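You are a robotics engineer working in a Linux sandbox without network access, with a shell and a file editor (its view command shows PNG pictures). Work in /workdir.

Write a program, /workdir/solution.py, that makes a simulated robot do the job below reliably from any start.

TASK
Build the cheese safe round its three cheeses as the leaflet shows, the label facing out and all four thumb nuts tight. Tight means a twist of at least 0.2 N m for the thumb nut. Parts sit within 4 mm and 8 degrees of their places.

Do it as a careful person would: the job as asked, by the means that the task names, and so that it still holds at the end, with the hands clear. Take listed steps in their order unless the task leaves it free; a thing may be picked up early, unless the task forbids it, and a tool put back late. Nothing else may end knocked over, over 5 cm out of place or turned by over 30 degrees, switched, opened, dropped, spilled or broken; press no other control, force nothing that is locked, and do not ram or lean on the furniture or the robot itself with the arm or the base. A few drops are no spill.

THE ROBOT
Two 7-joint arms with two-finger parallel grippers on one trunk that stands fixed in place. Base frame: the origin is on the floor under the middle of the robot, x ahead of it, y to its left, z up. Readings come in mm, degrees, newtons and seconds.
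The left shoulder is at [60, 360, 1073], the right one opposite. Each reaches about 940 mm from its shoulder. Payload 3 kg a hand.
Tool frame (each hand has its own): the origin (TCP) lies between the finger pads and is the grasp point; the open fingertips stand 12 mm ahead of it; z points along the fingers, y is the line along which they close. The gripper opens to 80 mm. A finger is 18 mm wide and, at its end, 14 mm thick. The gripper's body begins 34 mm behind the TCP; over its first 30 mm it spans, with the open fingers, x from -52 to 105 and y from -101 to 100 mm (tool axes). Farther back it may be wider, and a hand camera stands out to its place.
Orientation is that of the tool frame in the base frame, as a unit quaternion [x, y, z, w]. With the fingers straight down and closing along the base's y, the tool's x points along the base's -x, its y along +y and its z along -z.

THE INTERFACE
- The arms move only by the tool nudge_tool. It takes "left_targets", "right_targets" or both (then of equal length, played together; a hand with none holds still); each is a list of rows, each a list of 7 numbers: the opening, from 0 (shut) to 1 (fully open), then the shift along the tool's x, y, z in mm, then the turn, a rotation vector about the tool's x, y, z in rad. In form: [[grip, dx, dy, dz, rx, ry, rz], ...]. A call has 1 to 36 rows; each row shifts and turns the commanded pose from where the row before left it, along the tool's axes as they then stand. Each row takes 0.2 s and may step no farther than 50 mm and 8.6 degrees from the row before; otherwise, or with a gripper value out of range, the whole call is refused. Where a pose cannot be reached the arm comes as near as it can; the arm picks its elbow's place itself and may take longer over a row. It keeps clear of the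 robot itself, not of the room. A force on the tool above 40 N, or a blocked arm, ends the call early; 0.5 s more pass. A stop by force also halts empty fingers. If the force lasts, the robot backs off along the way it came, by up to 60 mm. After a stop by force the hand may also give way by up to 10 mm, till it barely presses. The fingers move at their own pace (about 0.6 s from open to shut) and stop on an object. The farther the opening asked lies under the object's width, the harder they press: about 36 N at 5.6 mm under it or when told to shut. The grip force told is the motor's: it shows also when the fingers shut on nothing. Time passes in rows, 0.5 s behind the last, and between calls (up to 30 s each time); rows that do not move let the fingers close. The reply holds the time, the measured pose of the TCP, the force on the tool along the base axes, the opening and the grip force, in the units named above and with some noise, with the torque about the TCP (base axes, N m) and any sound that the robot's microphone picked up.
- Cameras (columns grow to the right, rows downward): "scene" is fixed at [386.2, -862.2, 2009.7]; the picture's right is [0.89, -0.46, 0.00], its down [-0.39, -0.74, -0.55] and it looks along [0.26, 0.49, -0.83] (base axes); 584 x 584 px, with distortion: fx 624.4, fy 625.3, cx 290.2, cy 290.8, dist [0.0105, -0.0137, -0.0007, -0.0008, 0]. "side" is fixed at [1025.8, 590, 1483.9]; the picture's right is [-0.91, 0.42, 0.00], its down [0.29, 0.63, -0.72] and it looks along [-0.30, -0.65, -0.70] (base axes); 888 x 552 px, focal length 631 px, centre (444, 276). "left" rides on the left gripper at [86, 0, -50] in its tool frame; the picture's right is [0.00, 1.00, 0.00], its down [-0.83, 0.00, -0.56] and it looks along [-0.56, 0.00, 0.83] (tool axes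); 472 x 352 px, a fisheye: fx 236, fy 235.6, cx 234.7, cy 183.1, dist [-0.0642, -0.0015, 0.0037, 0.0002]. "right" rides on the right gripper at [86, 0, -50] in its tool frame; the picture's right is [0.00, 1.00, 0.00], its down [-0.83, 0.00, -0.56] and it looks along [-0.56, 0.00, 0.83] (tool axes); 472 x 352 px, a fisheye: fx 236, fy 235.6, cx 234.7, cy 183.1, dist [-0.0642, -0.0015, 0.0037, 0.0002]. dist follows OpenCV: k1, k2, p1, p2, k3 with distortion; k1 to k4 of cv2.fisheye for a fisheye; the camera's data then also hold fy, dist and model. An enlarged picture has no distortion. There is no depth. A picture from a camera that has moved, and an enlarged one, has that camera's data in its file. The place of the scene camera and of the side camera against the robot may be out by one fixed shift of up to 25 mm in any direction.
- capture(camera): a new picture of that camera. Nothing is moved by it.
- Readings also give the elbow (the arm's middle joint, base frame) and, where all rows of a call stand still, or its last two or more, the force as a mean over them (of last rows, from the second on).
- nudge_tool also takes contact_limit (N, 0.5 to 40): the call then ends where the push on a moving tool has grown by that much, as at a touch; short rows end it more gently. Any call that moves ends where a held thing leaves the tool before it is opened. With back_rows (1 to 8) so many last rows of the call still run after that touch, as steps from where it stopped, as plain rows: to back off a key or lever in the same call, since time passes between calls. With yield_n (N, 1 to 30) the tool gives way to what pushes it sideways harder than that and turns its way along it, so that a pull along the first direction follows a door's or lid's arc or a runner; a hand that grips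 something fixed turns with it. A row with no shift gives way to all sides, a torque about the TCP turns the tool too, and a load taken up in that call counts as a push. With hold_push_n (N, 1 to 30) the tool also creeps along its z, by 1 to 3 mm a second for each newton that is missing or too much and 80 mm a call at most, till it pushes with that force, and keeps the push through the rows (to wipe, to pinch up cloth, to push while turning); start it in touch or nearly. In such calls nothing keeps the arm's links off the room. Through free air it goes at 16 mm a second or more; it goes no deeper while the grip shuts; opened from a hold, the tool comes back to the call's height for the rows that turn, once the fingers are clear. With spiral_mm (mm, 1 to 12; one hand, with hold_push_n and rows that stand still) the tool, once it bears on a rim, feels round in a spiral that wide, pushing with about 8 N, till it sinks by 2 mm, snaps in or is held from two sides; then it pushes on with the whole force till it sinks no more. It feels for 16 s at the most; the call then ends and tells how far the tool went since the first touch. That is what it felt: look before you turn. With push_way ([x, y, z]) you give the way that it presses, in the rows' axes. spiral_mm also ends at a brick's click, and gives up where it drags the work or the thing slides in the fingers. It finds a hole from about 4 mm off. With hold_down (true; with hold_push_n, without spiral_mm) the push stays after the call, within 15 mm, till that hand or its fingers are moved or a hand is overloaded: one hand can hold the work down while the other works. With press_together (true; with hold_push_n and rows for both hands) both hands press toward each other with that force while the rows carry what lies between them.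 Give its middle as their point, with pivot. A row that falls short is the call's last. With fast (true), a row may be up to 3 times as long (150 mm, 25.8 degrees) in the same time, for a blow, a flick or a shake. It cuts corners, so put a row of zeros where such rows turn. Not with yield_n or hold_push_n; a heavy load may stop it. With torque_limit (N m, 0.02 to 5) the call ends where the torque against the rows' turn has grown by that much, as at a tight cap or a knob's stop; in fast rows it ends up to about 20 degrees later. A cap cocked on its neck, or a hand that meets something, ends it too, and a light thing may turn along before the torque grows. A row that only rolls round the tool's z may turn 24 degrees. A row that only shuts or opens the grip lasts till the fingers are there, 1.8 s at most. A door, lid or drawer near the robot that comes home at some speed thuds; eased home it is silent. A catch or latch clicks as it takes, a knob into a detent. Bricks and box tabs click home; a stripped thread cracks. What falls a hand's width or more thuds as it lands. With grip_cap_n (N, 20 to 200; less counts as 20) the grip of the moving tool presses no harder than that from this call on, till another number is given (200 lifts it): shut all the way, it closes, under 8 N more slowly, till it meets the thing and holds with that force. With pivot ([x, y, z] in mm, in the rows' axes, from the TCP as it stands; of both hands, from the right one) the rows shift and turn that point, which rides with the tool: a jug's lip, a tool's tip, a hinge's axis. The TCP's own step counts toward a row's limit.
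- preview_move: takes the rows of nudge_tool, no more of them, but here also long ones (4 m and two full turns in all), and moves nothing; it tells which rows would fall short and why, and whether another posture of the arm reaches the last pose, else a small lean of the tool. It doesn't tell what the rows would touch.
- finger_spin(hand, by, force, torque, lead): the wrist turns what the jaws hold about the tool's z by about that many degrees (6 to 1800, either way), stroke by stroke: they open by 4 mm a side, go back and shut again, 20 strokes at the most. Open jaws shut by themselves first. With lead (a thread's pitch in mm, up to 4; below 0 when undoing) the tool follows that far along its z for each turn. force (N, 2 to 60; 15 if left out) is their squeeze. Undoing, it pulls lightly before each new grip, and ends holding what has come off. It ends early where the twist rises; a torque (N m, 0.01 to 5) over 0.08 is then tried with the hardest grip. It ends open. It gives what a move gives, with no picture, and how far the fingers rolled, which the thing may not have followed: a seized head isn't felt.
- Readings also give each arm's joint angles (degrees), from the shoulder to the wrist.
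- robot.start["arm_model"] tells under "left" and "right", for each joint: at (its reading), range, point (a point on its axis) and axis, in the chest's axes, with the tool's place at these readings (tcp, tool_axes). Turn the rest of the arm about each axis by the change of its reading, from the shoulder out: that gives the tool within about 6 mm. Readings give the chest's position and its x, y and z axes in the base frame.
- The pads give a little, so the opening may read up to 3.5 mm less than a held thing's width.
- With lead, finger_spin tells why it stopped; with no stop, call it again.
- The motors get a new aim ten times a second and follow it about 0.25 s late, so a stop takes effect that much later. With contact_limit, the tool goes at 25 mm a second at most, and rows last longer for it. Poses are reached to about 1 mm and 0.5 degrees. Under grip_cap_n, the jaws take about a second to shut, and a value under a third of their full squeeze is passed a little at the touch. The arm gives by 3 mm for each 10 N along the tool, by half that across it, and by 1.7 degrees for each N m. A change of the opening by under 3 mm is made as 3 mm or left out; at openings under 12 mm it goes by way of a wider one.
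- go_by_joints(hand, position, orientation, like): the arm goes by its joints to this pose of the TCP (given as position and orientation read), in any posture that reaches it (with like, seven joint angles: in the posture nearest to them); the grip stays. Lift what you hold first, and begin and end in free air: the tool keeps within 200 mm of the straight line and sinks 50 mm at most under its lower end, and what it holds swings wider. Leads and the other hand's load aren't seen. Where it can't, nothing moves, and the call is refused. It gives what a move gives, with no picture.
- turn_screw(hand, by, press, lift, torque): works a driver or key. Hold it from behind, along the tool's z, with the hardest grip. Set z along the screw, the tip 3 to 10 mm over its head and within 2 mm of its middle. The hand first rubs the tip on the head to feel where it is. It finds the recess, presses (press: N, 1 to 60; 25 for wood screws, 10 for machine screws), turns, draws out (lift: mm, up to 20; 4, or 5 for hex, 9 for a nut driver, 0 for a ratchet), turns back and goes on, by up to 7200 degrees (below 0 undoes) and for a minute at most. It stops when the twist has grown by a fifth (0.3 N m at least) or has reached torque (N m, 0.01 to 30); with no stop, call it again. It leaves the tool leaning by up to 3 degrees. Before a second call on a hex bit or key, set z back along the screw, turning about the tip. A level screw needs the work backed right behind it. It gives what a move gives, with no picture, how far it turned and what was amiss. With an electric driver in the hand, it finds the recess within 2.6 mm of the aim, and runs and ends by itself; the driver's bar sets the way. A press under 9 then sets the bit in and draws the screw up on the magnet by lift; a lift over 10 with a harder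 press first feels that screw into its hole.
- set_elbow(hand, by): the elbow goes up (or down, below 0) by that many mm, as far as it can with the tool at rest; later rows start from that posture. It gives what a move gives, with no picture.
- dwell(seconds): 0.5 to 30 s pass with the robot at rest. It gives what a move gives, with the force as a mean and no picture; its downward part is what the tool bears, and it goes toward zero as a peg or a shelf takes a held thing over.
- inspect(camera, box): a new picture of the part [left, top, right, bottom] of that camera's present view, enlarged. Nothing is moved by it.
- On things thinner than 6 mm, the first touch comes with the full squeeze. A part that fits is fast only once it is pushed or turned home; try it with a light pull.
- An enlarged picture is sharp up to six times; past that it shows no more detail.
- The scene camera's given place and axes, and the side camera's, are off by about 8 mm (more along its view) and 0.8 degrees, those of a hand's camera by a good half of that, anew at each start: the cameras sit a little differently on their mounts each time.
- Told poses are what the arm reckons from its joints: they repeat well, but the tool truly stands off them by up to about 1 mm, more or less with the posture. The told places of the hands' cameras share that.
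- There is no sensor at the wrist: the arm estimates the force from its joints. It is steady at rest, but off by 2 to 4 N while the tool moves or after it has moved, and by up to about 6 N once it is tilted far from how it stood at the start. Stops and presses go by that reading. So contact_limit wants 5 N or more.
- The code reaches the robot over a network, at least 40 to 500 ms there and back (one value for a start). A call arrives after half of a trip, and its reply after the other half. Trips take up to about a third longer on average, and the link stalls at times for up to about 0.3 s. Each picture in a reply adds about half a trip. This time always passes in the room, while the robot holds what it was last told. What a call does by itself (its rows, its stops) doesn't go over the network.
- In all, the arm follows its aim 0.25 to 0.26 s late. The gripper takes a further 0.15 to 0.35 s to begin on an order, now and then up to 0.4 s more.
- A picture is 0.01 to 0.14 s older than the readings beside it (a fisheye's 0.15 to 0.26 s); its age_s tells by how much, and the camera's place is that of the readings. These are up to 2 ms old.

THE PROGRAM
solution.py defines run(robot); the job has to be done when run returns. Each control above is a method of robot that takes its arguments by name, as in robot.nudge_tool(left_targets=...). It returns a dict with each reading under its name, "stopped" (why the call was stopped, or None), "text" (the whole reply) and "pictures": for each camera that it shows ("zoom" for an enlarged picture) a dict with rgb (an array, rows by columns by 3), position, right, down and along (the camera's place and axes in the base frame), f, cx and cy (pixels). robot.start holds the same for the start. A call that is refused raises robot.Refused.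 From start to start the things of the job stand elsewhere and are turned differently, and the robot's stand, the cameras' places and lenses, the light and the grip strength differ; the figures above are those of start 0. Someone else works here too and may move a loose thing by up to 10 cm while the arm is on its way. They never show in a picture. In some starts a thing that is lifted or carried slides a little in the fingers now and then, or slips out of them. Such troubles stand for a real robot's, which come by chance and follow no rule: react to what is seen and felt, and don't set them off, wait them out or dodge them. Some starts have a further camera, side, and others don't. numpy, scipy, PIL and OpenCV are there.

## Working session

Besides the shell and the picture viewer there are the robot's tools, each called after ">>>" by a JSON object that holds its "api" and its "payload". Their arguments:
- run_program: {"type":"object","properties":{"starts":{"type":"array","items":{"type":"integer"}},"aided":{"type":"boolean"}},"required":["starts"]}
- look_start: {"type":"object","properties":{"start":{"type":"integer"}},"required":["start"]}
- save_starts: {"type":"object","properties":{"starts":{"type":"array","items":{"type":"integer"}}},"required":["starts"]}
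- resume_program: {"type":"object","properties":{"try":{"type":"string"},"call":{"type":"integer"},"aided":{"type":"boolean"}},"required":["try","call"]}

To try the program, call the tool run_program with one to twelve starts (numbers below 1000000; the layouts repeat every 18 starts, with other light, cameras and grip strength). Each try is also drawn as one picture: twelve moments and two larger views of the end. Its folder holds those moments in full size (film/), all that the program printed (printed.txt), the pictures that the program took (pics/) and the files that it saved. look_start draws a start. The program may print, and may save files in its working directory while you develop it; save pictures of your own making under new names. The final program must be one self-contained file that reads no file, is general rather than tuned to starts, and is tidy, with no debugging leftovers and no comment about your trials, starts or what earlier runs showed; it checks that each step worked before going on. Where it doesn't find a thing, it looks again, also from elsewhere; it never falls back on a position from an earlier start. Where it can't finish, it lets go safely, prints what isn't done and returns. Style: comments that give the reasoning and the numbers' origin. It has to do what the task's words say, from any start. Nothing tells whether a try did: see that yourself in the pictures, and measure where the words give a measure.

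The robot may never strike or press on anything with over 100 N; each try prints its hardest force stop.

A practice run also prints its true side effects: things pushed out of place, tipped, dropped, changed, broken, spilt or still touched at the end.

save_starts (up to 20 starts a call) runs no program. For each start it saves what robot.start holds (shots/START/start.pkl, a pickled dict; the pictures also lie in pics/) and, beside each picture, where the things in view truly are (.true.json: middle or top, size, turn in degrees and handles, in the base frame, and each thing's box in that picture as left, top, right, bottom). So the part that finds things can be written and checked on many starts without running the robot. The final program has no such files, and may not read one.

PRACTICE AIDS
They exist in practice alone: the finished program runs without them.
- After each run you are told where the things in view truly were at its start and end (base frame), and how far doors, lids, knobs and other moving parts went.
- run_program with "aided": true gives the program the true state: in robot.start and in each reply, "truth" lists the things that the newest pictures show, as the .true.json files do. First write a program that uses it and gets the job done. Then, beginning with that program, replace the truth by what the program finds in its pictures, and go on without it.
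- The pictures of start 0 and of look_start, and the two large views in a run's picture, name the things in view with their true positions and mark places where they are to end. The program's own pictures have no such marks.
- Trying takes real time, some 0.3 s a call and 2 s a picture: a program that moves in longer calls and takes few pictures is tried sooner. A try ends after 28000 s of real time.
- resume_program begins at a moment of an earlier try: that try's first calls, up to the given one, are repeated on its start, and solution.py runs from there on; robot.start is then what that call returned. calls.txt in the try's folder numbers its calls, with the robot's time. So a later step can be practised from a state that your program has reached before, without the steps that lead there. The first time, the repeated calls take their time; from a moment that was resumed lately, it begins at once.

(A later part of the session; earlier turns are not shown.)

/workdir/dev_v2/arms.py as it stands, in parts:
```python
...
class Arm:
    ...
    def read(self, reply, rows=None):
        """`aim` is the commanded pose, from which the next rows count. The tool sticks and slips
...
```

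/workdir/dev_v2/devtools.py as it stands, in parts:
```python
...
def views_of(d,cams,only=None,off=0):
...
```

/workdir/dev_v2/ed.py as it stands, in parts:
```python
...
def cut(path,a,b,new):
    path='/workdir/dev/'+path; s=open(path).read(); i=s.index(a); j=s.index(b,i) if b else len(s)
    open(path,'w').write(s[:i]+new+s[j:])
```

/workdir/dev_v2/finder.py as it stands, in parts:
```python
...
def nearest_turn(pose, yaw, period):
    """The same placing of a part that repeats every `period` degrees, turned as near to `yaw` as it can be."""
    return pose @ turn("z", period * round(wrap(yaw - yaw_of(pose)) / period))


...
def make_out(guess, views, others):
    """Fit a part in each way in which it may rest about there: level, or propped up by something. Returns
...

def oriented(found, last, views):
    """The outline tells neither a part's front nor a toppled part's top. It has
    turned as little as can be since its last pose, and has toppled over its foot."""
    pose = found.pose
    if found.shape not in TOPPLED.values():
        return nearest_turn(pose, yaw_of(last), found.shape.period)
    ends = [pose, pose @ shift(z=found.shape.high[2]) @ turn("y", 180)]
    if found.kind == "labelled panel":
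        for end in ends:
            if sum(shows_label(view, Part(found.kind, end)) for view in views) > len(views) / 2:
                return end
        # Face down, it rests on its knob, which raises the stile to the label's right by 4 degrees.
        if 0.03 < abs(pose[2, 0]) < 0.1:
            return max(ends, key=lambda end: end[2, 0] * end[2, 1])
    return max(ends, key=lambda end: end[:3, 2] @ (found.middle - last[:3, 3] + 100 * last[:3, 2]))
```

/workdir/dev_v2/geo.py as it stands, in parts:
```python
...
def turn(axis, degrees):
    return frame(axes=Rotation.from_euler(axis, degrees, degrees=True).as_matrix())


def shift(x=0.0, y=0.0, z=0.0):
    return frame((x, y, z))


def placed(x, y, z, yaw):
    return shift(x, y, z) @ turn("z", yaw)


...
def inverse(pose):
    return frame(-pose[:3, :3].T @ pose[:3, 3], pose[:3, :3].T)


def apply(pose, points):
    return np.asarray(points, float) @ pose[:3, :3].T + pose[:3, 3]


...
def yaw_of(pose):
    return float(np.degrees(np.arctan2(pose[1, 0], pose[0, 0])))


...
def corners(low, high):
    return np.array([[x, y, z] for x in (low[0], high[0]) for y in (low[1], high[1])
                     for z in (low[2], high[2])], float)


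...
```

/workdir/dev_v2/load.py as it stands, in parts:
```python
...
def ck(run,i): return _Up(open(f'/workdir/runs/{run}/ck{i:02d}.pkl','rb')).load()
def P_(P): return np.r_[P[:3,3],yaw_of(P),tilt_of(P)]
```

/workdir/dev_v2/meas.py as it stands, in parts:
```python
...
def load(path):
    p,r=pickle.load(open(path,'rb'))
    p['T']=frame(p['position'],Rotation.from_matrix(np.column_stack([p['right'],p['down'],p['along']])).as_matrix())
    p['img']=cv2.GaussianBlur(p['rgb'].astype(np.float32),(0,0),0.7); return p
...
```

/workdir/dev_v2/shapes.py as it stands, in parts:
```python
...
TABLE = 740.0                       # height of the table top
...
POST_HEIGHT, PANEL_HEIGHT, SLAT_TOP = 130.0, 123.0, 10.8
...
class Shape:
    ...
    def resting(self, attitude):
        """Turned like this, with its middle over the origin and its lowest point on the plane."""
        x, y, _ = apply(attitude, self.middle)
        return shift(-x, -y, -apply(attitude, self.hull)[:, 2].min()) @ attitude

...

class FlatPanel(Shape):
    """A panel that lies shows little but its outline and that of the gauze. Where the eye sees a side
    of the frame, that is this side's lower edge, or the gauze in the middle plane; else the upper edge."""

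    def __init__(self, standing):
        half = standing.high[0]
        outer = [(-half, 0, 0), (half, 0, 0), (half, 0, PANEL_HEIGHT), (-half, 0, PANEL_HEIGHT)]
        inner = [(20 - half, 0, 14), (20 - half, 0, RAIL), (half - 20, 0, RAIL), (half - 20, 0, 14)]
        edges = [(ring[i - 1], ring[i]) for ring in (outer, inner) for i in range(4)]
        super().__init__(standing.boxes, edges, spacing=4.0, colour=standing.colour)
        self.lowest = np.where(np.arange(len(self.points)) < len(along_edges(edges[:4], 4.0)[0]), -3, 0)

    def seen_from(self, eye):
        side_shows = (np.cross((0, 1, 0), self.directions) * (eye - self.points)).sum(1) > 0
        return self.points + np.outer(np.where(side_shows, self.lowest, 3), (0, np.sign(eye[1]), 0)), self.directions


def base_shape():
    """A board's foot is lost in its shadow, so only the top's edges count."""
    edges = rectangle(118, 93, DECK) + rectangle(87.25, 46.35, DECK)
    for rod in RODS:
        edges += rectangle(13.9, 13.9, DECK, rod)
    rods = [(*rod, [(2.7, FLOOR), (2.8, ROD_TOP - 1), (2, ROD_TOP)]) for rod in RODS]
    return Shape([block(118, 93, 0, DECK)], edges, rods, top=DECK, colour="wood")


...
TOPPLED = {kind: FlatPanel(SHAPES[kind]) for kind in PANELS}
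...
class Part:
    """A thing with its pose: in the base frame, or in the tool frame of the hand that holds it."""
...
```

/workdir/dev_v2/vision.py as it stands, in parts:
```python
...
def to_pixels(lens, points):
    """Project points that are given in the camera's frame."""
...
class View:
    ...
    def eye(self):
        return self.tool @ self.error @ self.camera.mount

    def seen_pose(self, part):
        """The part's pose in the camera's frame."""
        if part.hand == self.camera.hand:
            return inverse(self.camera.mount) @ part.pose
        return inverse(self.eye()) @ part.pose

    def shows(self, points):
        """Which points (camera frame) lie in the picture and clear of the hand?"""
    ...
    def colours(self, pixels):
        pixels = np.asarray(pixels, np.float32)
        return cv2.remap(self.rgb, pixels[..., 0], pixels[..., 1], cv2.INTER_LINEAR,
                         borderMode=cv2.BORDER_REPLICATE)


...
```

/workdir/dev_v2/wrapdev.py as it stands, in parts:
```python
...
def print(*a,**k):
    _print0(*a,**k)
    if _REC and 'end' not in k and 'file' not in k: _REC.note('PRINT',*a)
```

```bash
cd /workdir; cat dev/wrapdev.py; cat dev/build.py; cat dev/x5.py; cat dev/mkx.sh
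```

```text
import os as _os
np.set_printoptions(suppress=True,precision=2,linewidth=200)
_REC=None
def _e(a,b): return to_step(inverse(a)@b)*[1,1,1,57.3,57.3,57.3]
def _p(P): return np.r_[P[:3,3],yaw_of(P),tilt_of(P)]
def _overlay(view,parts,others):
    im=view.rgb.clip(0,255).astype('u1').copy()
    for t in traces_of([view],parts,others,0.6):
        good=t.weight*(np.abs(t.linearise()[0])<np.maximum(.5*t.scale,.7))>.3
        for q,g in zip(t.pixels,good): cv2.circle(im,(int(q[0]*16),int(q[1]*16)),9,(0,255,255) if g else (255,0,255),-1,cv2.LINE_AA,4)
    return im
_fit0=fit
def fit(views,freedoms,others=(),*a,**k):
    before={p:p.pose for p in freedoms}
    r=_fit0(views,freedoms,others,*a,**k)
    if _REC and not _QUIET and 'widths' not in k and not (len(views)==1 and a==() and k.get('reach')==0):
        for p in freedoms: _REC.note('  fit',p.kind,p.hand or '','sup %.2f'%r[p],'d',_e(before[p],p.pose),'at',to_step(inverse(before[p]@inverse(before[p]))@p.pose@turn('x',180))*[1,1,1,57.3,57.3,57.3] if p.hand else _p(p.pose))
        if views and _REC.n>_SURVEYED[0]:
            ims=[cv2.resize(_overlay(v,list(freedoms),list(dict.fromkeys([*others,*freedoms]))),(472,472)) for v in views]
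            _os.makedirs('ov',exist_ok=True); cv2.imwrite(f'ov/{_REC.n:04d}_{list(freedoms)[0].kind.split()[0]}.jpg',np.hstack(ims)[...,::-1],[1,88])
    return r
_SURVEYED=[0]; _QUIET=[]
_mo0=make_out
def make_out(guess,views,others):
    _QUIET.append(1)
    try: part,sup=_mo0(guess,views,others)
    finally: _QUIET.pop()
    close=views[0].lens.get('model')!='fisheye' if views else False
    if _REC:
        _REC.note('  make_out','close' if close else 'wide',part.kind,'sup %.2f'%sup,'middle',part.middle,'yaw %.0f tilt %.0f'%(yaw_of(part.pose),tilt_of(part.pose)),'up',part.pose[2,:3])
        if close:
            ims=[cv2.resize(_overlay(v,[part],others),(472,472)) for v in views]
            _os.makedirs('ov',exist_ok=True); cv2.imwrite(f'ov/{_REC.n:04d}_found_{part.kind.split()[0]}.jpg',np.hstack(ims)[...,::-1],[1,88])
    return part,sup
_held0=fit_held
def fit_held(view,part,sigma,others):
    p0=part.pose; r=_held0(view,part,sigma,others)
    if _REC:
        _REC.note('  hold',part.kind,'sup %.2f'%r,'d(tool)',_e(np.eye(4),part.pose@inverse(p0)),'at',_e(np.eye(4),part.pose@turn('x',180)))
        _os.makedirs('ov',exist_ok=True); cv2.imwrite(f'ov/{_REC.n:04d}_hold_{part.kind.split()[0]}.jpg',cv2.resize(_overlay(view,[part],others),(472,472))[...,::-1],[1,88])
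    return r
_mp0,_ms0,_ls0=EndFace.measured_pose,EndFace.moved_since,label_side
_ei0=EndFace.__init__
def _ei(s,view,panel): _ei0(s,view,panel); s.dev=view,panel
def _mp(s):
    r=_mp0(s); view,panel=s.dev
    _REC.note('  endface foot',s.foot(),None if r is None else _e(np.eye(4),r@inverse(s.pose)),'at',None if r is None else _e(np.eye(4),r@inverse(panel.pose@inverse(s.pose)@inverse(rail_grip(panel,np.sign(r[0,0])).pose))))
    return r
def _ms(s,e):
    r=_ms0(s,e); _REC.note('  moved %.2f'%r); return r
EndFace.__init__,EndFace.measured_pose,EndFace.moved_since=_ei,_mp,_ms
def label_side(view,panel):
    r=_ls0(view,panel); pose=view.seen_pose(panel); side=np.sign(inverse(pose)[1,3])
    red=lambda xs: view.colours(to_pixels(view.lens,apply(pose,[(x,3*side,RAIL+z) for x in xs for z in(4,7,10)]))[None])[0,:,0].mean()
    _REC.note('  label',r,'seen side',side,'ratio %.2f'%(red(range(-24,25,3))/red((-46,-42,-38,38,42,46)))); return r
_play0=Rig.play
def _play(s,rows,**o):
    r=_play0(s,rows,**o)
    _REC.note('play',*[f'{a.name[0]}{len(q)} {a.stance(a.pose)} w{a.width} g{s.robot.last.get(a.name+"_grip_force")} F{a.force} M{np.array(s.robot.last[a.name+"_moment"])}' for a,q in rows.items()],o or '',s.robot.last.get('heard') or '')
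    return r
Rig.play=_play
class _Pk(_pickle.Pickler):
    def persistent_id(s,o):
        if isinstance(o,Recorder): return 'robot'
        if isinstance(o,Shape):
            for k,v in SHAPES.items():
                if v is o: return 'shape:'+k
            for k,v in TOPPLED.items():
                if v is o: return 'topld:'+k
        if isinstance(o,type) and globals().get(o.__name__) is o: return 'class:'+o.__name__
class _Up(_pickle.Unpickler):
    def persistent_load(s,i):
        return _REC if i=='robot' else SHAPES[i[6:]] if i[:6]=='shape:' else TOPPLED[i[6:]] if i[:6]=='topld:' else globals()[i[6:]]
def run(robot):
    global _REC
    robot=_REC=Recorder(robot); first=0
    if RESUME:
        import io,base64
        first,n0,blob=RESUME; b=_Up(io.BytesIO(base64.b64decode(blob))).load(); robot.n=n0
        if 'left_position' in robot.start:
            for a in b.arms: a.read(robot.start)
    else: b=Builder(robot)
    steps=b.steps(); import re
    S=int((re.findall(r'start(\d+)$',_os.getcwd())or[-1])[0]); skip=globals().get('SKIPS',{}).get(S,SKIP if not ONLY or S in ONLY else [])
    try:
        for i,(name,step) in enumerate(steps):
            if i<first or name in skip: continue
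            if i>=STOP: break
            with open(f'ck{i:02d}.pkl','wb') as f: _Pk(f).dump(b); _pickle.dump(robot.n,f)
            robot.note('=====',i,name); t=robot.clock
            _SURVEYED[0]=10**9 if i==0 else 0
            b.carry_out(step)
            print(i,name,'%.0f'%(robot.clock-t),end='; ')
        with open(f'ck{i if i>=STOP else i+1:02d}.pkl','wb') as f: _Pk(f).dump(b); _pickle.dump(robot.n,f)
        if EXTRA: EXTRA(b,S)
        if STOP>50: b.stand_down(); print('DONE %.0f'%robot.clock)
    except Exception as e:
        robot.note('EXC',_traceback.format_exc()); print('\nFAILED',name,repr(e))
        b.stand_down()
_print0=print
def print(*a,**k):
    _print0(*a,**k)
    if _REC and 'end' not in k and 'file' not in k: _REC.note('PRINT',*a)
#!/usr/bin/env python3
"""build.py [final] [stop=N] [resume=RUN:step] [skip=a,b] [extra=file]"""
import sys,pickle,base64,pickletools,io
D='/workdir/dev/'; A=dict((a.split('=',1)+[''])[:2] for a in sys.argv[1:])
src=''.join(open(D+f+'.py').read() for f in 'geo shapes vision finder arms routes bench builder'.split())
if 'final' not in A:
    res='None'
    if 'resume' in A:
        run,i=A['resume'].split(':'); raw=open(f'/workdir/runs/{run}/ck{int(i):02d}.pkl','rb').read()
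        f=io.BytesIO(raw)
        for op,_,_ in pickletools.genops(f): pass
        n=pickle.load(f); res=repr((int(i),n,base64.b64encode(raw).decode())); print('resume at call',n)
    src+=open(D+'rec.py').read()+open(D+'wrapdev.py').read()
    src+=f"RESUME={res}\nSTOP={A.get('stop',99)}\nSKIP={A.get('skip','').split(',')}\nONLY=[{A.get('only','')}]\nEXTRA=None\n"
    if 'extra' in A: src+=open(D+A['extra']).read()
open('/workdir/solution.py','w').write(src); compile(src,'solution.py','exec')

# ---- dev: drop injection
import re as _re
_S=int((_re.findall(r'start(\d+)$',_os.getcwd())or[-1])[0]); _RNG=np.random.default_rng(_S)
_CH=['goat cheese','ashed cheese','washed cheese']; _PA=['long panel','short panel','labelled panel']; _NU=[f'nut {i}' for i in (1,2,3,4)]
PLANS={'post':(['post'],_PA+['roof']+_NU),'panel':(['panel'],_CH+['roof']+_NU),'nut':(['nut','roof','rack'],_CH+_PA),'cheese':(['cheese','rack'],[f'post {i}' for i in (1,2,3,4)]+_PA+['roof']+_NU)}
exec(INJECT_SRC)
SKIPS={s:PLANS[k][1] for s,k in INJECT.items()}
_DROP=PLANS[INJECT[_S]][0] if _S in INJECT else []; _DONE=set()
_play1=Rig.play
def _inject(s,rows,**o):
    for arm,own in rows.items():
        p=arm.held
        if p and not o and p.kind.split()[-1] in _DROP and id(p) not in _DONE and len(own)>=9 and not isinstance(arm.grip,RightingGrip) and (arm.name=='right' or _RNG.random()<(.4 if 'panel' in p.kind else .15)):
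            _DONE.add(id(p)); i=int(len(own)*_RNG.uniform(.35,.95))-2; w=min(arm.width+16,80)/80
            cut={a:[list(r) for r in q[:i+3]] for a,q in rows.items()}
            for r in cut[arm][i:]: r[0]=w
            _REC.note('INJECT',p.kind,arm.name,i,len(own))
            _play1(s,cut); _play1(s,{arm:arm.still(1)})
            return 'the held thing left the tool (injected)'
    return _play1(s,rows,**o)
Rig.play=_inject
if INJECT.get(_S)=='nut':
    _sn0=Builder.set_nut
    def _sn(s,rod):
        arm=s.right; nut=next((n for n in s.loose('nut') if s.is_on_rod(n,rod)),None)
        if nut is None or not (arm.held or s.take(arm,nut,nut_grips())): nut=s.start_nut(rod)
        s.leave(arm); s.stroke(nut,22.); s.let_go(arm); nut.seat=inverse(s.base.pose)@nut.pose
    Builder.set_nut=_sn
#!/bin/bash
# mkx.sh "{32:'post',...}"
cd /workdir/dev; (echo "INJECT_SRC='''INJECT=$1'''"; cat x5.py) > x5g.py; python3 build.py extra=x5g.py
```

```bash
cd /workdir; cat /tmp/tv.py; echo ------; cat /tmp/tv2.py; echo -----; cat dev/load.py; echo ----; cat dev/devtools.py; echo ----; cat dev/f2.py; echo ---; cat /tmp/t30.py
```

```text
exec(open('/workdir/dev/load.py').read())
class FP2(Shape):
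    def __init__(self, standing):
        half = standing.high[0]
        outer = [(-half, 0, 0), (half, 0, 0), (half, 0, PANEL_HEIGHT), (-half, 0, PANEL_HEIGHT)]
        inner = [(20 - half, 0, 14), (20 - half, 0, RAIL), (half - 20, 0, RAIL), (half - 20, 0, 14)]
        super().__init__(standing.boxes, [(ring[i - 1], ring[i]) for ring in (outer, inner) for i in range(4)], spacing=4.0, colour=standing.colour)
    def seen_from(self, eye):
        keep = (np.cross((0, 1, 0), self.directions) * (eye - self.points)).sum(1) < TH * abs(eye[1])
        return self.points[keep] + (0, 3 * np.sign(eye[1]), 0), self.directions[keep]
def corner(views,part):
    half=part.shape.high[0]; out=[]
    for z,dz in ((0,1),(PANEL_HEIGHT,-1)):
        t=[]
        for v in views:
            pose=v.seen_pose(part); y=3*np.sign(inverse(pose)[1,3])
            for s in (-1,1):
                pts=apply(pose,[(s*(half-d),y,z+dz*d) for d in (0.8,4)])
                if v.shows(pts).all():
                    a,b=np.log(v.colours(to_pixels(v.lens,pts)[None])[0]+15); t.append(np.linalg.norm(a-b))
        out.append(np.round(t,2))
    return out
cases=[('017_start30',12,{1980,1982,1984},'long panel',(802.4,-148.8),90),('017_start30',12,{2013,2015,2017},'long panel',(746.4,-101),114),('017_start30',12,{2053,2055,2057},'long panel',(636,-5.8),156),('017_start30',12,{2046,2047,2049,2051},'long panel',(636,-5.8),156),('017_start30',12,{2019,2021,2023},'long panel',(588,-241),88)]
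import re
for run in ('016_start18',):
    for l in open(f'/workdir/runs/{run}/log.txt'):
        m=re.match(r'\[(\d+) .*make_out (close|wide) (\w+ panel) sup (\S+) middle \[\s*(\S+)\s+(\S+).*yaw (\S+) tilt (\d+)',l)
        if m and int(m[8])>60 and float(m[4])>.3: print(l.strip())
cases.append(('016_start18',14,{651,652,653,654,655,656},'short panel',None,None))
C={}
for run,k,calls,kind,xy,yaw in cases:
    b=ck(run,k); cams={a.name:a.camera for a in b.arms}
    V=views_of('/workdir/runs/'+run,cams,calls); views=[V[j] for j in sorted(V)]
    part=b.all_of(kind)[0]; others=[p for p in b.parts if p.kind not in('nut',kind)]
    if xy is None:
        part.pose=tool_pose(657.6,-301.2,939.9,184.7)@inverse(rail_grip(part,1).pose)
        g=next(likely_places(part,views,(part.middle[:2]-170,part.middle[:2]+170),others)); xy,yaw=g.middle[:2],yaw_of(g.pose)
    for name,TH in (('old',0),('new',0),('new',.15),('new',9)):
        shape=TOPPLED[kind] if name=='old' else FP2(SHAPES[kind])
        g=Part(kind,placed(*(np.array(xy)+(4,-3)),TABLE,yaw+2)@shape.resting(turn('x',90)),shape=shape)
        p,s=make_out(g,views,others); print(run,sorted(V),name,TH,'%.2f'%s,p.middle,P_(p.pose)[3:],corner(views,p) if TH==.15 else '')
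------
exec(open('/tmp/tv.py').read().split('cases=')[0])
cases=[('017_start30',12,{1980,1982,1984},'long panel',(802.4,-148.8),90),('017_start30',12,{2013,2015,2017},'long panel',(746.4,-101),114),('017_start30',12,{2053,2055,2057},'long panel',(636,-5.8),156),
('016_start18',13,{527,529,531},'short panel',(702,148.3),1),('016_start18',13,{573,575,577},'short panel',(623.8,135.8),169),('016_start18',13,{590,592,594},'short panel',(598.7,134.6),162)]
ims=[]
for run,k,calls,kind,xy,yaw in cases:
    b=ck(run,k); cams={a.name:a.camera for a in b.arms}
    V=views_of('/workdir/runs/'+run,cams,calls); views=[V[j] for j in sorted(V)]
    others=[p for p in b.parts if p.kind not in('nut',kind)]
    TH=9; shape=FP2(SHAPES[kind]); p=Part(kind,placed(*xy,TABLE,yaw)@shape.resting(turn('x',90)),shape=shape)
    s=fit(views,{p:STANDING},others,6)[p]; print(run,'%.2f'%s,p.middle,corner(views,p))
    half=shape.high[0]
    for t in traces_of(views,[p],others,1.5):
        m=t.linearise()[0]/t.scale; P=t.points; eye=inverse(t.view.seen_pose(p))[:3,3]
        mid=to_pixels(t.view.lens,apply(t.view.seen_pose(p),[(0,3,61.5)])); sg=np.sign(((t.pixels-mid)*t.normals).sum(1)); m=-m*sg  # + = found is outward
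        sel={'o-x':P[:,0]==-half,'o+x':P[:,0]==half,'o0':P[:,2]==0,'oT':P[:,2]==123,'i-x':P[:,0]==20-half,'i+x':P[:,0]==half-20,'i0':P[:,2]==14,'iT':P[:,2]==RAIL}
        print('   eye',eye.round(),' '.join('%s %5.2f'%(k,np.median(m[v])) for k,v in sel.items() if v.sum()>3))
    ims.append(views[1].rgb.clip(0,255).astype('u1'))
sheet(ims,'/tmp/a.png',3)
-----
# offline loader: exec all sources + devtools, and load checkpoints
import sys,pickle,io
D='/workdir/dev/'
for f in 'geo shapes vision finder arms routes bench builder devtools'.split(): exec(compile(open(D+f+'.py').read(),D+f+'.py','exec'))
class _Up(pickle.Unpickler):
    def persistent_load(s,i):
        return None if i=='robot' else TOPPLED[i[6:]] if i[:6]=='topld:' else SHAPES.get(i[6:],SHAPES['nut']) if i[:6]=='shape:' else globals()[i[6:]]
def ck(run,i): return _Up(open(f'/workdir/runs/{run}/ck{i:02d}.pkl','rb')).load()
def P_(P): return np.r_[P[:3,3],yaw_of(P),tilt_of(P)]
----
import pickle, json, glob, time
np.set_printoptions(suppress=True,precision=2,linewidth=160)
def load_view(path,cams):
    p,r=pickle.load(open(path,'rb'))
    h='left' if np.linalg.norm(p['position']-r['left_position'])<110 else 'right'
    return View(p,cams[h],frame(r[h+'_position'],Rotation.from_quat(r[h+'_orientation']).as_matrix()),r[h+'_gripper_width'])
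KIND={'cheese safe base':'base','grooved post':'post','slatted rack':'rack','long gauze panel':'long panel','short gauze panel':'short panel','labelled gauze panel':'labelled panel','cheese safe roof':'roof','thumb nut':'nut'}
def truth_parts(s):
    T={}
    for f in glob.glob(f'/workdir/shots/{s}/pics/*.true.json'):
        for t in json.load(open(f))['things']: T[(t['name'],tuple(t['centre']))]=t
    out=[]
    for t in T.values():
        k=KIND.get(t['name'],t['name']); P=placed(*t['centre'][:2],t['foot_top_z'][0],t['yaw'])
        if k=='labelled panel': P=P@shift(y=5.5)
        out.append(Part(k,P))
    return out
def overlay(view,parts,others=(),scale=1):
    im=cv2.resize(view.rgb.clip(0,255).astype('u1'),None,fx=scale,fy=scale,interpolation=cv2.INTER_CUBIC)
    for t in traces_of([view],parts,list(parts)+list(others),0.6):
        good=t.weight*(np.abs(t.linearise()[0])<np.maximum(.5*t.scale,.7))>.3
        for q,g in zip((t.pixels+.5)*scale-.5,good): cv2.circle(im,(int(q[0]*16),int(q[1]*16)),11,(0,255,255) if g else (255,0,255),-1,cv2.LINE_AA,4)
    return im
def sheet(ims,out,cols=4):
    h=max(i.shape[0] for i in ims);w=max(i.shape[1] for i in ims);cols=min(cols,len(ims))
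    W=np.zeros((h*((len(ims)+cols-1)//cols),w*cols,3),'u1')
    for k,i in enumerate(ims): W[k//cols*h:k//cols*h+i.shape[0],k%cols*w:k%cols*w+i.shape[1]]=i
    cv2.imwrite(out,W[...,::-1])
def load_record(d):
    out=[]
    with open(d+'/record.pkl','rb') as f:
        while True:
            try: n,kw,r=pickle.load(f)
            except Exception: break
            out.append((n,kw,r))
    return out
def decoded(r):
    r=dict(r); r['pictures']={c:{**{k:v for k,v in p.items() if k!='png'},'rgb':cv2.imdecode(p['png'],1)} for c,p in r['pictures'].items()}
    return r
def views_of(d,cams,only=None,off=0):
    V={}; last=None
    for i,(n,kw,r) in enumerate(load_record(d)):
        if isinstance(r,str): continue
        if 'left_position' in r: last=r
        if n in('capture','inspect') and (only is None or i+off in only):
            h=kw['camera']
            if h not in cams: continue
            p=list(decoded(r)['pictures'].values())[0]
            V[i+off]=View(p,cams[h],last[h+'_gripper_width'])
    return V
def errs(a,b): return to_step(inverse(a)@b)*[1,1,1,57.3,57.3,57.3]
----
exec(open('/workdir/dev/load.py').read())
b=ck('016_start18',14); cams={a.name:a.camera for a in b.arms}
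V=views_of('/workdir/runs/016_start18',cams,{652,654,656,651,653,655})
views=[V[j] for j in sorted(V)]; print(sorted(V))
part=[p for p in b.parts if p.kind=='short panel' and p.seat is None][0]
part.pose=tool_pose(657.6,-301.2,939.9,184.7)@inverse(rail_grip(part,1).pose)
others=[p for p in b.parts if p is not part]
_m=make_out
def make_out(g,v,o):
    t=time.time(); p,s=_m(g,v,o); print('  mo',g.middle,g.has_fallen,'->',p.middle,P_(p.pose)[3:],'%.2f'%s,'%.1fs'%(time.time()-t)); return p,s
G=list(islice(likely_places(part,views,(part.middle[:2]-170,part.middle[:2]+170),others),3))
sheet([overlay(v,G[:1],others,1.5) for v in views],'/tmp/a.png',3)
part.pose,part.shape=G[0].pose,G[0].shape
t=time.time(); arm,grip,moves=b.plan_slide(part); print(arm.name,len(moves),P_(moves[-1]@part.pose),time.time()-t)
---
exec(open('/workdir/dev/load.py').read())
b=ck('017_start30',12)
for p in b.parts: print(p.kind,P_(p.pose),p.seat is not None)
panel=b.all_of('long panel')[0]; panel.shape=TOPPLED['long panel']
for yaw in (156,-24):
    panel.pose=placed(636,-5.8,TABLE,yaw)@panel.shape.resting(turn('x',90))
    goal_cost, cloud = slide_goal(panel), b.cloud([panel, *b.loose("nut")])
    print('now',goal_cost(partial(apply,panel.pose),yaw_of(panel.pose)))
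    for arm, grip in product(b.arms, pressing_grips(panel)):
        g=b.best_grip(arm, panel, [grip])
        moves=g and slide_route(arm, panel, grip, cloud, 75, np.arange(-180, 181, 10), goal_cost)
        print(arm.name,arm.stance(panel.pose@grip.pose),bool(g),moves and (len(moves),goal_cost(partial(apply,moves[-1]@panel.pose),yaw_of(moves[-1]@panel.pose))))
```

```bash
cd /workdir; cat dev/fake.py; cat dev/fakeall.sh dev/fsum.sh; cat dev/rec.py; cat dev/ed.py; nproc
```

```text
#!/usr/bin/env python3
"""Kinematic smoke test of solution.py (dev build): blank pictures, fits pretend to succeed."""
import sys,os,pickle,copy,json,glob,time
import numpy as np
from scipy.spatial.transform import Rotation as R
S=int(sys.argv[1]); os.makedirs('/tmp/fake_start%d'%S,exist_ok=True); os.chdir('/tmp/fake_start%d'%S); S%=18
G={'__name__':'sol'}; 
import types; M=types.ModuleType('sol'); sys.modules['sol']=M; G=M.__dict__
exec(compile(open('/workdir/solution.py').read(),'solution.py','exec'),G)
exec(open('/workdir/dev/devtools.py').read(),G)
globals().update({k:v for k,v in G.items() if k not in('print','__name__')})
exec(open('/workdir/dev/ik.py').read())
class Fake:
    class Refused(Exception): pass
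    def __init__(s):
        s.start=pickle.load(open(f'/workdir/shots/{S}/start.pkl','rb')); s.t=0
        s.P={h:frame(s.start[h+'_position'],R.from_quat(s.start[h+'_orientation']).as_matrix()) for h in('left','right')}
        s.mount={h:inverse(s.P[h])@told_pose(s.start['pictures'][h]) for h in s.P}
        s.w={h:80. for h in s.P}; s.g={h:0 for h in s.P}; s.n=0; s.pics=0
        s.ik={h:IK(s.start['arm_model'][h]) for h in s.P}; s.q={h:s.ik[h].solve(np.radians(s.start[h+'_joint angles']),s.P[h])[0] for h in s.P}
    def rep(s,**k):
        r=dict(clock=s.t,stopped=None,text='',pictures={},truth=[dict(name=n,centre=[740,-100,750],yaw=s.n*40,foot_top_z=[740,760]) for n in ('thumb nut','grooved post','goat cheese','ashed cheese','washed cheese','short gauze panel','labelled gauze panel')])
        for h,P in s.P.items():
            r.update({h+'_position':list(P[:3,3]),h+'_orientation':list(R.from_matrix(P[:3,:3]).as_quat()),h+'_gripper_width':s.w[h],h+'_grip_force':s.g[h],h+'_contact_force':[0,0,0],h+'_moment':[0,0,.01*s.g[h]],h+'_joint angles':list(np.degrees(s.q[h]))})
        r.update(k); return r
    def nudge_tool(s,left_targets=None,right_targets=None,**o):
        for h,rows in(('left',left_targets),('right',right_targets)):
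            if not rows: continue
            assert 1<=len(rows)<=36
            for r in rows:
                assert 0<=r[0]<=1 and np.linalg.norm(r[1:4])<=50 and np.degrees(np.linalg.norm(r[4:]))<=(24 if not any(r[1:6]) else 8.6),r
                s.P[h]=s.P[h]@from_step(np.array(r[1:]))
                if any(r[1:]):
                    s.q[h],e=s.ik[h].solve(s.q[h],s.P[h]); q=np.degrees(s.q[h]); JS.append((h,*q))
                    if (e>2e-3 or q[5]<6) and s.n!=WARN[0]: WARN[0]=s.n; print('  !! joints',h,'miss' if e>2e-3 else 'wrist',q.round().astype(int).tolist(),getattr(B[0],h).stance(s.P[h]).round().astype(int).tolist(),getattr(getattr(B[0],h).held,'kind',''))
                if watch(h,s.P[h],r,o): s.w[h]=0; s.g[h]=0; return s.rep(stopped='the held thing left the tool')
            w=80*rows[-1][0]; s.w[h]=w; s.g[h]=0
            if WIDTH[h] is not None:
                if w<WIDTH[h]: s.w[h]=WIDTH[h]; s.g[h]=30
                elif 'nut' not in str(getattr(B[0],h).grip and getattr(B[0],h).grip.width==25 and 'nut'): WIDTH[h]=None
            a=getattr(B[0],h)
            if a.spare_reach(s.P[h][:3,3],s.P[h][:3,2])<0: print('  !! out of reach',h,a.stance(s.P[h]))
        s.t+=.2*len(left_targets or right_targets)+.8; s.n+=1
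        return s.rep()
    def pic(s,h):
        p=dict(s.start['pictures'][h]); E=s.P[h]@s.mount[h]
        p.update(position=E[:3,3],right=E[:3,0],down=E[:3,1],along=E[:3,2]); s.t+=.5; s.pics+=1
        return p
    def capture(s,camera): return s.rep(pictures={camera:s.pic(camera)})
    def inspect(s,camera,box): return s.rep(pictures={'zoom':s.pic(camera)})
    def go_by_joints(s,hand,position,orientation,like): s.P[hand]=frame(position,R.from_quat(orientation).as_matrix()); s.q[hand]=s.ik[hand].solve(np.radians(like),s.P[hand],it=99)[0]; return s.rep()
    def preview_move(s,left_targets=None,right_targets=None):
        h='left' if left_targets else 'right'; P,q=s.P[h],s.q[h]; rows=left_targets or right_targets; assert 1<=len(rows)<=36
        for r in rows:
            for k in range(3):
                q,e=s.ik[h].solve(q,P@from_step(np.array(r[1:])*(k+1)/3))
            P=P@from_step(np.array(r[1:]))
            if e>2e-3: print('  !! preview short',h); return {h+' hand would fall short':'x','pictures':{}}
        return {'pictures':{}}
    def dwell(s,seconds): s.t+=seconds; return s.rep()
    def finger_spin(s,hand,by,**k):
        s.P[hand]=s.P[hand]@shift(z=k.get('lead',0)*by/360); s.t+=30; return s.rep(**{'fingers rolled':100})
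JS=[]; WARN=[0]; STAT={}; RNG=np.random.default_rng(int(sys.argv[1])); A=dict(a.split('=') for a in sys.argv if '=' in a); FELL=set()
def fake_search(s,part):
    others=[p for p in s.in_room() if p is not part]; k=part.kind
    if part in FELL:
        FELL.discard(part)
        for i in range(500):
            shape=TOPPLED.get(k,SHAPES[k]); att=turn('x',RNG.choice([90,-90]) if k in TOPPLED else RNG.choice([180,90]) if k=='nut' else 103 if k=='ashed cheese' else RNG.choice([180,90]) if 'cheese' in k else 0)
            yaw=yaw_of(part.pose)+RNG.normal()*25 if k in PANELS else RNG.uniform(0,360)
            g=Part(k,placed(*(part.middle[:2]+RNG.normal(size=2)*(40+i)),TABLE,yaw)@shape.resting(att),shape=shape)
            if g.middle[0]>590 and clearance(shift(0,0,3000),0,s.cloud([part]))>0 and nearest_box(apply(inverse(g.pose),s.cloud([part])),np.array([[g.shape.low,g.shape.high]]),9)>3: break
        part.pose,part.shape=g.pose,shape
    elif k not in PANELS:
        t=tilt_of(part.pose); up=part.pose[:3,2]
        if t<(11 if k=='post' else 45): part.shape=SHAPES[k]; att=np.eye(4)
        else: att=turn('z',np.degrees(np.arctan2(up[1],up[0])))@turn('y',90 if t<112 or k=='post' else 180)
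        part.pose=shift(*part.middle[:2],ground_at(part.middle,others))@part.shape.resting(att)
    else: part.pose=shift(z=TABLE+3-part.middle[2])@part.pose
    print('\n  search',k,part.middle.round(),'yaw %.0f tilt %.0f'%(yaw_of(part.pose),tilt_of(part.pose)),'t',round(s.robot._r.t))
Bench.search=fake_search
def watch(h,P,r,o):
    b=B[0]; a=getattr(b,h)
    if not b.parts or np.linalg.norm(r[1:4])<6 or o: return
    if a.held and a.held.kind.split()[-1] in A.get('drop','').split(',') and WIDTH[h] and RNG.random()<float(A.get('p',.02)):
        WIDTH[h]=None; FELL.add(a.held); return True
    if a.held:
        low=apply(P@a.held.pose,a.held.shape.hull)[:,2].min()-TABLE; t=STAT.setdefault(a.held.kind.split()[-1],np.zeros(3)); t+=np.linalg.norm(r[1:4])*np.array([1,low>40,low>100])
    if 'clear' in sys.argv and not(a.squeeze>2 and not a.held):
        c=clearance(P,a.width,b.cloud(),a.held); t=table_clearance(P,a.width,a.held)
        if min(c,t)<2.5: print('  !! close',h,a.held and a.held.kind,round(c,1),round(t,1),a.stance(P).round(),min(b.in_room(),key=lambda p:clearance(P,a.width,apply(p.pose,p.shape.skin),a.held)).kind)
    if a.spare_reach(P[:3,3],P[:3,2])<2 or abs(a.twist(P))>152: print('  !! reach/twist',h,a.stance(P).round(),a.twist(P))
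if 'like' in A: G['ELBOW_LEFT']=eval(A['like'])
WIDTH={'left':None,'right':None}; B=[None]
_c0=Bench.close_on
def close_on(s,arm,part,grip): WIDTH[arm.name]=grip.width; return _c0(s,arm,part,grip)
Bench.close_on=close_on
f0=G['fit']
def fit_(views,freedoms,*a,**k):
    b={p:p.pose for p in freedoms}
    if 'real' in sys.argv: f0(views,freedoms,*a,**k)
    for p in b: p.pose=b[p]
    return {p:1. for p in b}
EndFace.measured_pose=lambda s:s.pose; EndFace.moved_since=lambda s,e:0; G['label_side']=lambda v,p:-1
G['fit']=fit_; G['fit_held']=lambda *a:1.
def survey(s):
    B[0]=s; s.parts=[p for p in truth_parts(S) if p.kind in SHAPES]
    for p in s.parts:
        if p.kind in('base','roof','rack') : p.pose=nearest_turn(p.pose,-90,180)
        if 'cheese' in p.kind: goat=p; p.pose=placed(*p.place,-90)
    nuts=s.all_of('nut')
    while len(s.all_of('nut'))<4:
        q=np.r_[RNG.uniform((630,-20),(730,80)),TABLE]
        if np.linalg.norm((s.cloud()-q)[:,:2],axis=1).min()>RNG.uniform(25,50): s.parts.append(Part('nut',shift(*q)))
    ch=s.all_of(*CHEESES); d=ch[0].place-ch[1].place
    s.parts.append(Part('slate',placed(*np.mean([c.place[:2] for c in ch],0),TABLE,np.degrees(np.arctan2(d[1],d[0])))))
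    s.parts+=[Part('stand',p.pose@shift(z=-8)) for p in s.all_of(*PANELS)]
    for a in s.arms: a.camera.table_tone=np.array([0,0,5.])
Builder.survey=survey
r=Fake(); t=time.time(); G['run'](r); print('\nsim',r.t,'moves',r.n,'pics',r.pics,'cpu',time.time()-t)
for h in('left','right'):
    J_=np.array([j[1:] for j in JS if j[0]==h]); print('RANGE',h,J_.min(0).round().astype(int).tolist(),J_.max(0).round().astype(int).tolist())
print({k:v.round().tolist() for k,v in STAT.items()})
print(''.join(l.split('PRINT')[0][-700:] for l in open('log.txt').read().split('EXC')[1:]))
#!/bin/bash
# fakeall.sh offset args...
o=$1; shift; cd /workdir/dev
for s in 0 1 2 3 4 5 6 7 8; do python3 fake.py $((s+o)) "$@" > /tmp/f$s.txt 2>&1; done & for s in 9 10 11 12 13 14 15 16 17; do python3 fake.py $((s+o)) "$@" > /tmp/f$s.txt 2>&1; done; wait
for s in $(seq 0 17); do echo "== $s" $(grep -oE "FAILED.{0,90}|sim [0-9]*|cpu [0-9]*" /tmp/f$s.txt | head -3) "|" $(grep -E "^  search" /tmp/f$s.txt | sed -E 's/  search //; s/panel//; s/ t [0-9]+//; s/\. / /g; s/ +/ /g' | head -${1:-5} | tr '\n' ';'); grep -oE "!! .*|Starting.*" /tmp/f$s.txt | grep -v "None.*base\|left the tool\|right roof 25" | sed 's/Starting the step again//' | cut -c1-100| head -${2:-3}; done


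# ---------------------------------------------------------------- dev wrapper
import pickle as _pickle, time as _time, traceback as _traceback
class Recorder:
    def __init__(s, robot):
        s._r=robot; s.start=robot.start; s.Refused=robot.Refused; s.n=0; s.clock=robot.start.get('clock',0)
        s.f=open('record.pkl','wb'); s.log=open('log.txt','w'); s._dump('start',{},robot.start)
    def _dump(s,name,kw,r):
        if isinstance(r,dict):
            r=dict(r); r['pictures']={c:{**{k:v for k,v in p.items() if k!='rgb'},'png':cv2.imencode('.png',p['rgb'])[1]} for c,p in r.get('pictures',{}).items()}
        _pickle.dump((name,kw,r),s.f); s.f.flush()
    def note(s,*a):
        print(f'[{s.n} {s.clock:.0f}]',*a,file=s.log); s.log.flush()
    def __getattr__(s,name):
        def call(**kw):
            try: r=getattr(s._r,name)(**kw)
            except s.Refused as e:
                s.n+=1; s._dump(name,kw,str(e)); s.note('REFUSED',name,e); raise
            s.n+=1; s.clock=r.get('clock',s.clock); s._dump(name,kw,r); s.last=r
            if r.get('stopped'): s.note('stopped',name,r['stopped'][:110])
            return r
        return call
def sub(path, pairs):
    path='/workdir/dev/'+path; s=open(path).read()
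    for a,b in pairs:
        assert s.count(a)==1,(path,a,s.count(a))
        s=s.replace(a,b)
    open(path,'w').write(s)
def cut(path,a,b,new):
    path='/workdir/dev/'+path; s=open(path).read(); i=s.index(a); j=s.index(b,i) if b else len(s)
    open(path,'w').write(s[:i]+new+s[j:])
2
```

```bash
cd /workdir; cat > /tmp/e1.py <<'EOF'
exec(open('/workdir/dev/ed.py').read())
cut('shapes.py','class FlatPanel(Shape):','def base_shape():','''class FlatPanel(Shape):
    """A panel that lies shows only its upper face clearly: its outline, and that of the gauze."""

    def __init__(self, standing):
        half = standing.high[0]
        rings = [[(-x, 0, z), (x, 0, z), (x, 0, PANEL_HEIGHT - z), (-x, 0, PANEL_HEIGHT - z)]
                 for x, z in ((half, 0), (half - 19.3, 15))]
        super().__init__(standing.boxes, [(ring[i - 1], ring[i]) for ring in rings for i in range(4)],
                         spacing=4.0, colour=standing.colour)

    def seen_from(self, eye):
        return self.points + (0, 3 * np.sign(eye[1]), 0), self.directions


''')
cut('finder.py','def oriented(found','','''def bluntness(views, panel):
    """A panel's two lower corners are cut off by 3 mm: right in them, the colour isn't that of the wood farther in."""
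    changes = []
    for view, end in product(views, (-1, 1)):
        pose = view.seen_pose(panel)
        face = 3 * np.sign(inverse(pose)[1, 3])
        pair = apply(pose, [(end * (panel.shape.high[0] - inward), face, inward) for inward in (0.8, 4)])
        if view.shows(pair).all():
            corner, wood = np.log(view.colours(to_pixels(view.lens, pair)[None])[0] + 15)
            changes.append(np.linalg.norm(corner - wood))
    return np.mean(changes or [0.5])


def oriented(found, last, views):
    """The outline doesn't tell a part's front, so it counts as having turned as little as can be
    since its last pose. A panel that lies has its foot at the blunter corners."""
    pose = found.pose
    if isinstance(found.shape, FlatPanel):
        ends = pose, pose @ shift(z=PANEL_HEIGHT) @ turn("y", 180)
        return max(ends, key=lambda end: bluntness(views, Part(found.kind, end)))
    return pose if found.shape is TOPPLED["post"] else nearest_turn(pose, yaw_of(last), found.shape.period)
''')
EOF
python3 /tmp/e1.py; cat > /tmp/tv3.py <<'EOF'
exec(open('/workdir/dev/load.py').read())
cases=[('017_start30',12,{1980,1982,1984},'long panel',(802.4,-148.8),90),('017_start30',12,{2013,2015,2017},'long panel',(746.4,-101),114),('017_start30',12,{2053,2055,2057},'long panel',(636,-5.8),156),
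('016_start18',13,{527,529,531},'short panel',(702,148.3),1),('016_start18',13,{573,575,577},'short panel',(623.8,135.8),169),('016_start18',13,{590,592,594},'short panel',(598.7,134.6),162)]
rng=np.random.default_rng(0)
for run,k,calls,kind,xy,yaw in cases:
    b=ck(run,k); cams={a.name:a.camera for a in b.arms}
    V=views_of('/workdir/runs/'+run,cams,calls); views=[V[j] for j in sorted(V)]
    others=[p for p in b.parts if p.kind not in('nut',kind)]
    for i in range(2):
        shape=TOPPLED[kind]; g=Part(kind,placed(*(xy+rng.normal(size=2)*4),TABLE,yaw+rng.normal()*3+180*i)@shape.resting(turn('x',90)),shape=shape)
        p,s=make_out(g,views,others); o=oriented(p,p.pose,views)
        print(run,'%.2f'%s,p.middle,P_(p.pose)[3:],'top dir',o[:3,2],[round(bluntness(views,Part(kind,e)),2) for e in (o,o@shift(z=123)@turn('y',180))])
EOF
python3 /tmp/tv3.py; grep -n "labelled" runs/017_start31/log.txt | head -20
```

```text
017_start30 0.88 [ 802.34 -149.19  743.61] [90.21 89.83] top dir [1. 0. 0.] [np.float32(1.12), np.float32(0.25)]
017_start30 0.88 [ 802.35 -149.19  743.61] [-89.8   90.17] top dir [1. 0. 0.] [np.float32(1.1), np.float32(0.31)]
017_start30 0.90 [ 746.16 -100.67  743.59] [114.49  90.09] top dir [-0.91 -0.41  0.  ] [np.float32(0.97), np.float32(0.31)]
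017_start30 0.90 [ 746.15 -100.68  743.59] [-65.51  89.91] top dir [-0.91 -0.41  0.  ] [np.float32(0.98), np.float32(0.24)]
017_start30 0.94 [635.2   -5.79 743.45] [155.91  90.05] top dir [-0.41 -0.91  0.  ] [np.float32(1.42), np.float32(0.23)]
017_start30 0.94 [635.2   -5.79 743.45] [-24.09  89.95] top dir [-0.41 -0.91  0.  ] [np.float32(1.44), np.float32(0.22)]
016_start18 0.94 [702.03 148.41 743.73] [ 1.17 90.04] top dir [ 0.02 -1.   -0.  ] [np.float32(1.1), np.float32(0.21)]
016_start18 0.94 [702.03 148.4  743.73] [-178.83   89.96] top dir [ 0.02 -1.   -0.  ] [np.float32(1.07), np.float32(0.22)]
016_start18 0.85 [623.39 135.74 743.57] [168.75  89.98] top dir [-0.2  -0.98 -0.  ] [np.float32(1.07), np.float32(0.19)]
016_start18 0.86 [623.39 135.73 743.58] [-11.24  90.02] top dir [-0.2  -0.98 -0.  ] [np.float32(1.09), np.float32(0.18)]
016_start18 0.81 [599.41 134.73 743.73] [161.92  90.07] top dir [-0.31 -0.95  0.  ] [np.float32(1.09), np.float32(0.23)]
016_start18 0.82 [599.41 134.72 743.73] [-18.08  89.93] top dir [-0.31 -0.95  0.  ] [np.float32(1.07), np.float32(0.22)]
19:[17 18]   fit labelled panel  sup 0.61 d [ 1.93 -0.54 -0.36  0.06 -0.09 -0.19] at [813.98 167.73 747.64   7.71   0.1 ]
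366:[367 662] ===== 15 labelled panel
369:[372 668]   fit labelled panel  sup 0.88 d [-2.34 -0.61 -0.38  0.02 -0.06 -0.16] at [811.74 166.81 747.27   7.55   0.07]
377:[382 686]   fit labelled panel  sup 0.72 d [0.4  1.5  0.57 0.15 0.34 0.17] at [ 779.77 -119.34  749.77  -89.94    0.72]
385:[390 699]   fit labelled panel right sup 0.87 d [ 0.   -0.19 -0.   -0.01  0.    0.15] at [-44.63   0.19 115.87  -0.01   0.1   -0.15]
403:[407 722]   fit labelled panel  sup 0.79 d [-0.25 -1.51  0.04  0.28 -0.63 -0.38] at [ 600.26 -452.56  760.14  -91.9     0.69]
```

```bash
cd /workdir; dev/lg 017_start30 1984 2018 170 | grep -v "make_out wide" | head -40
```

```text
(no output)
```

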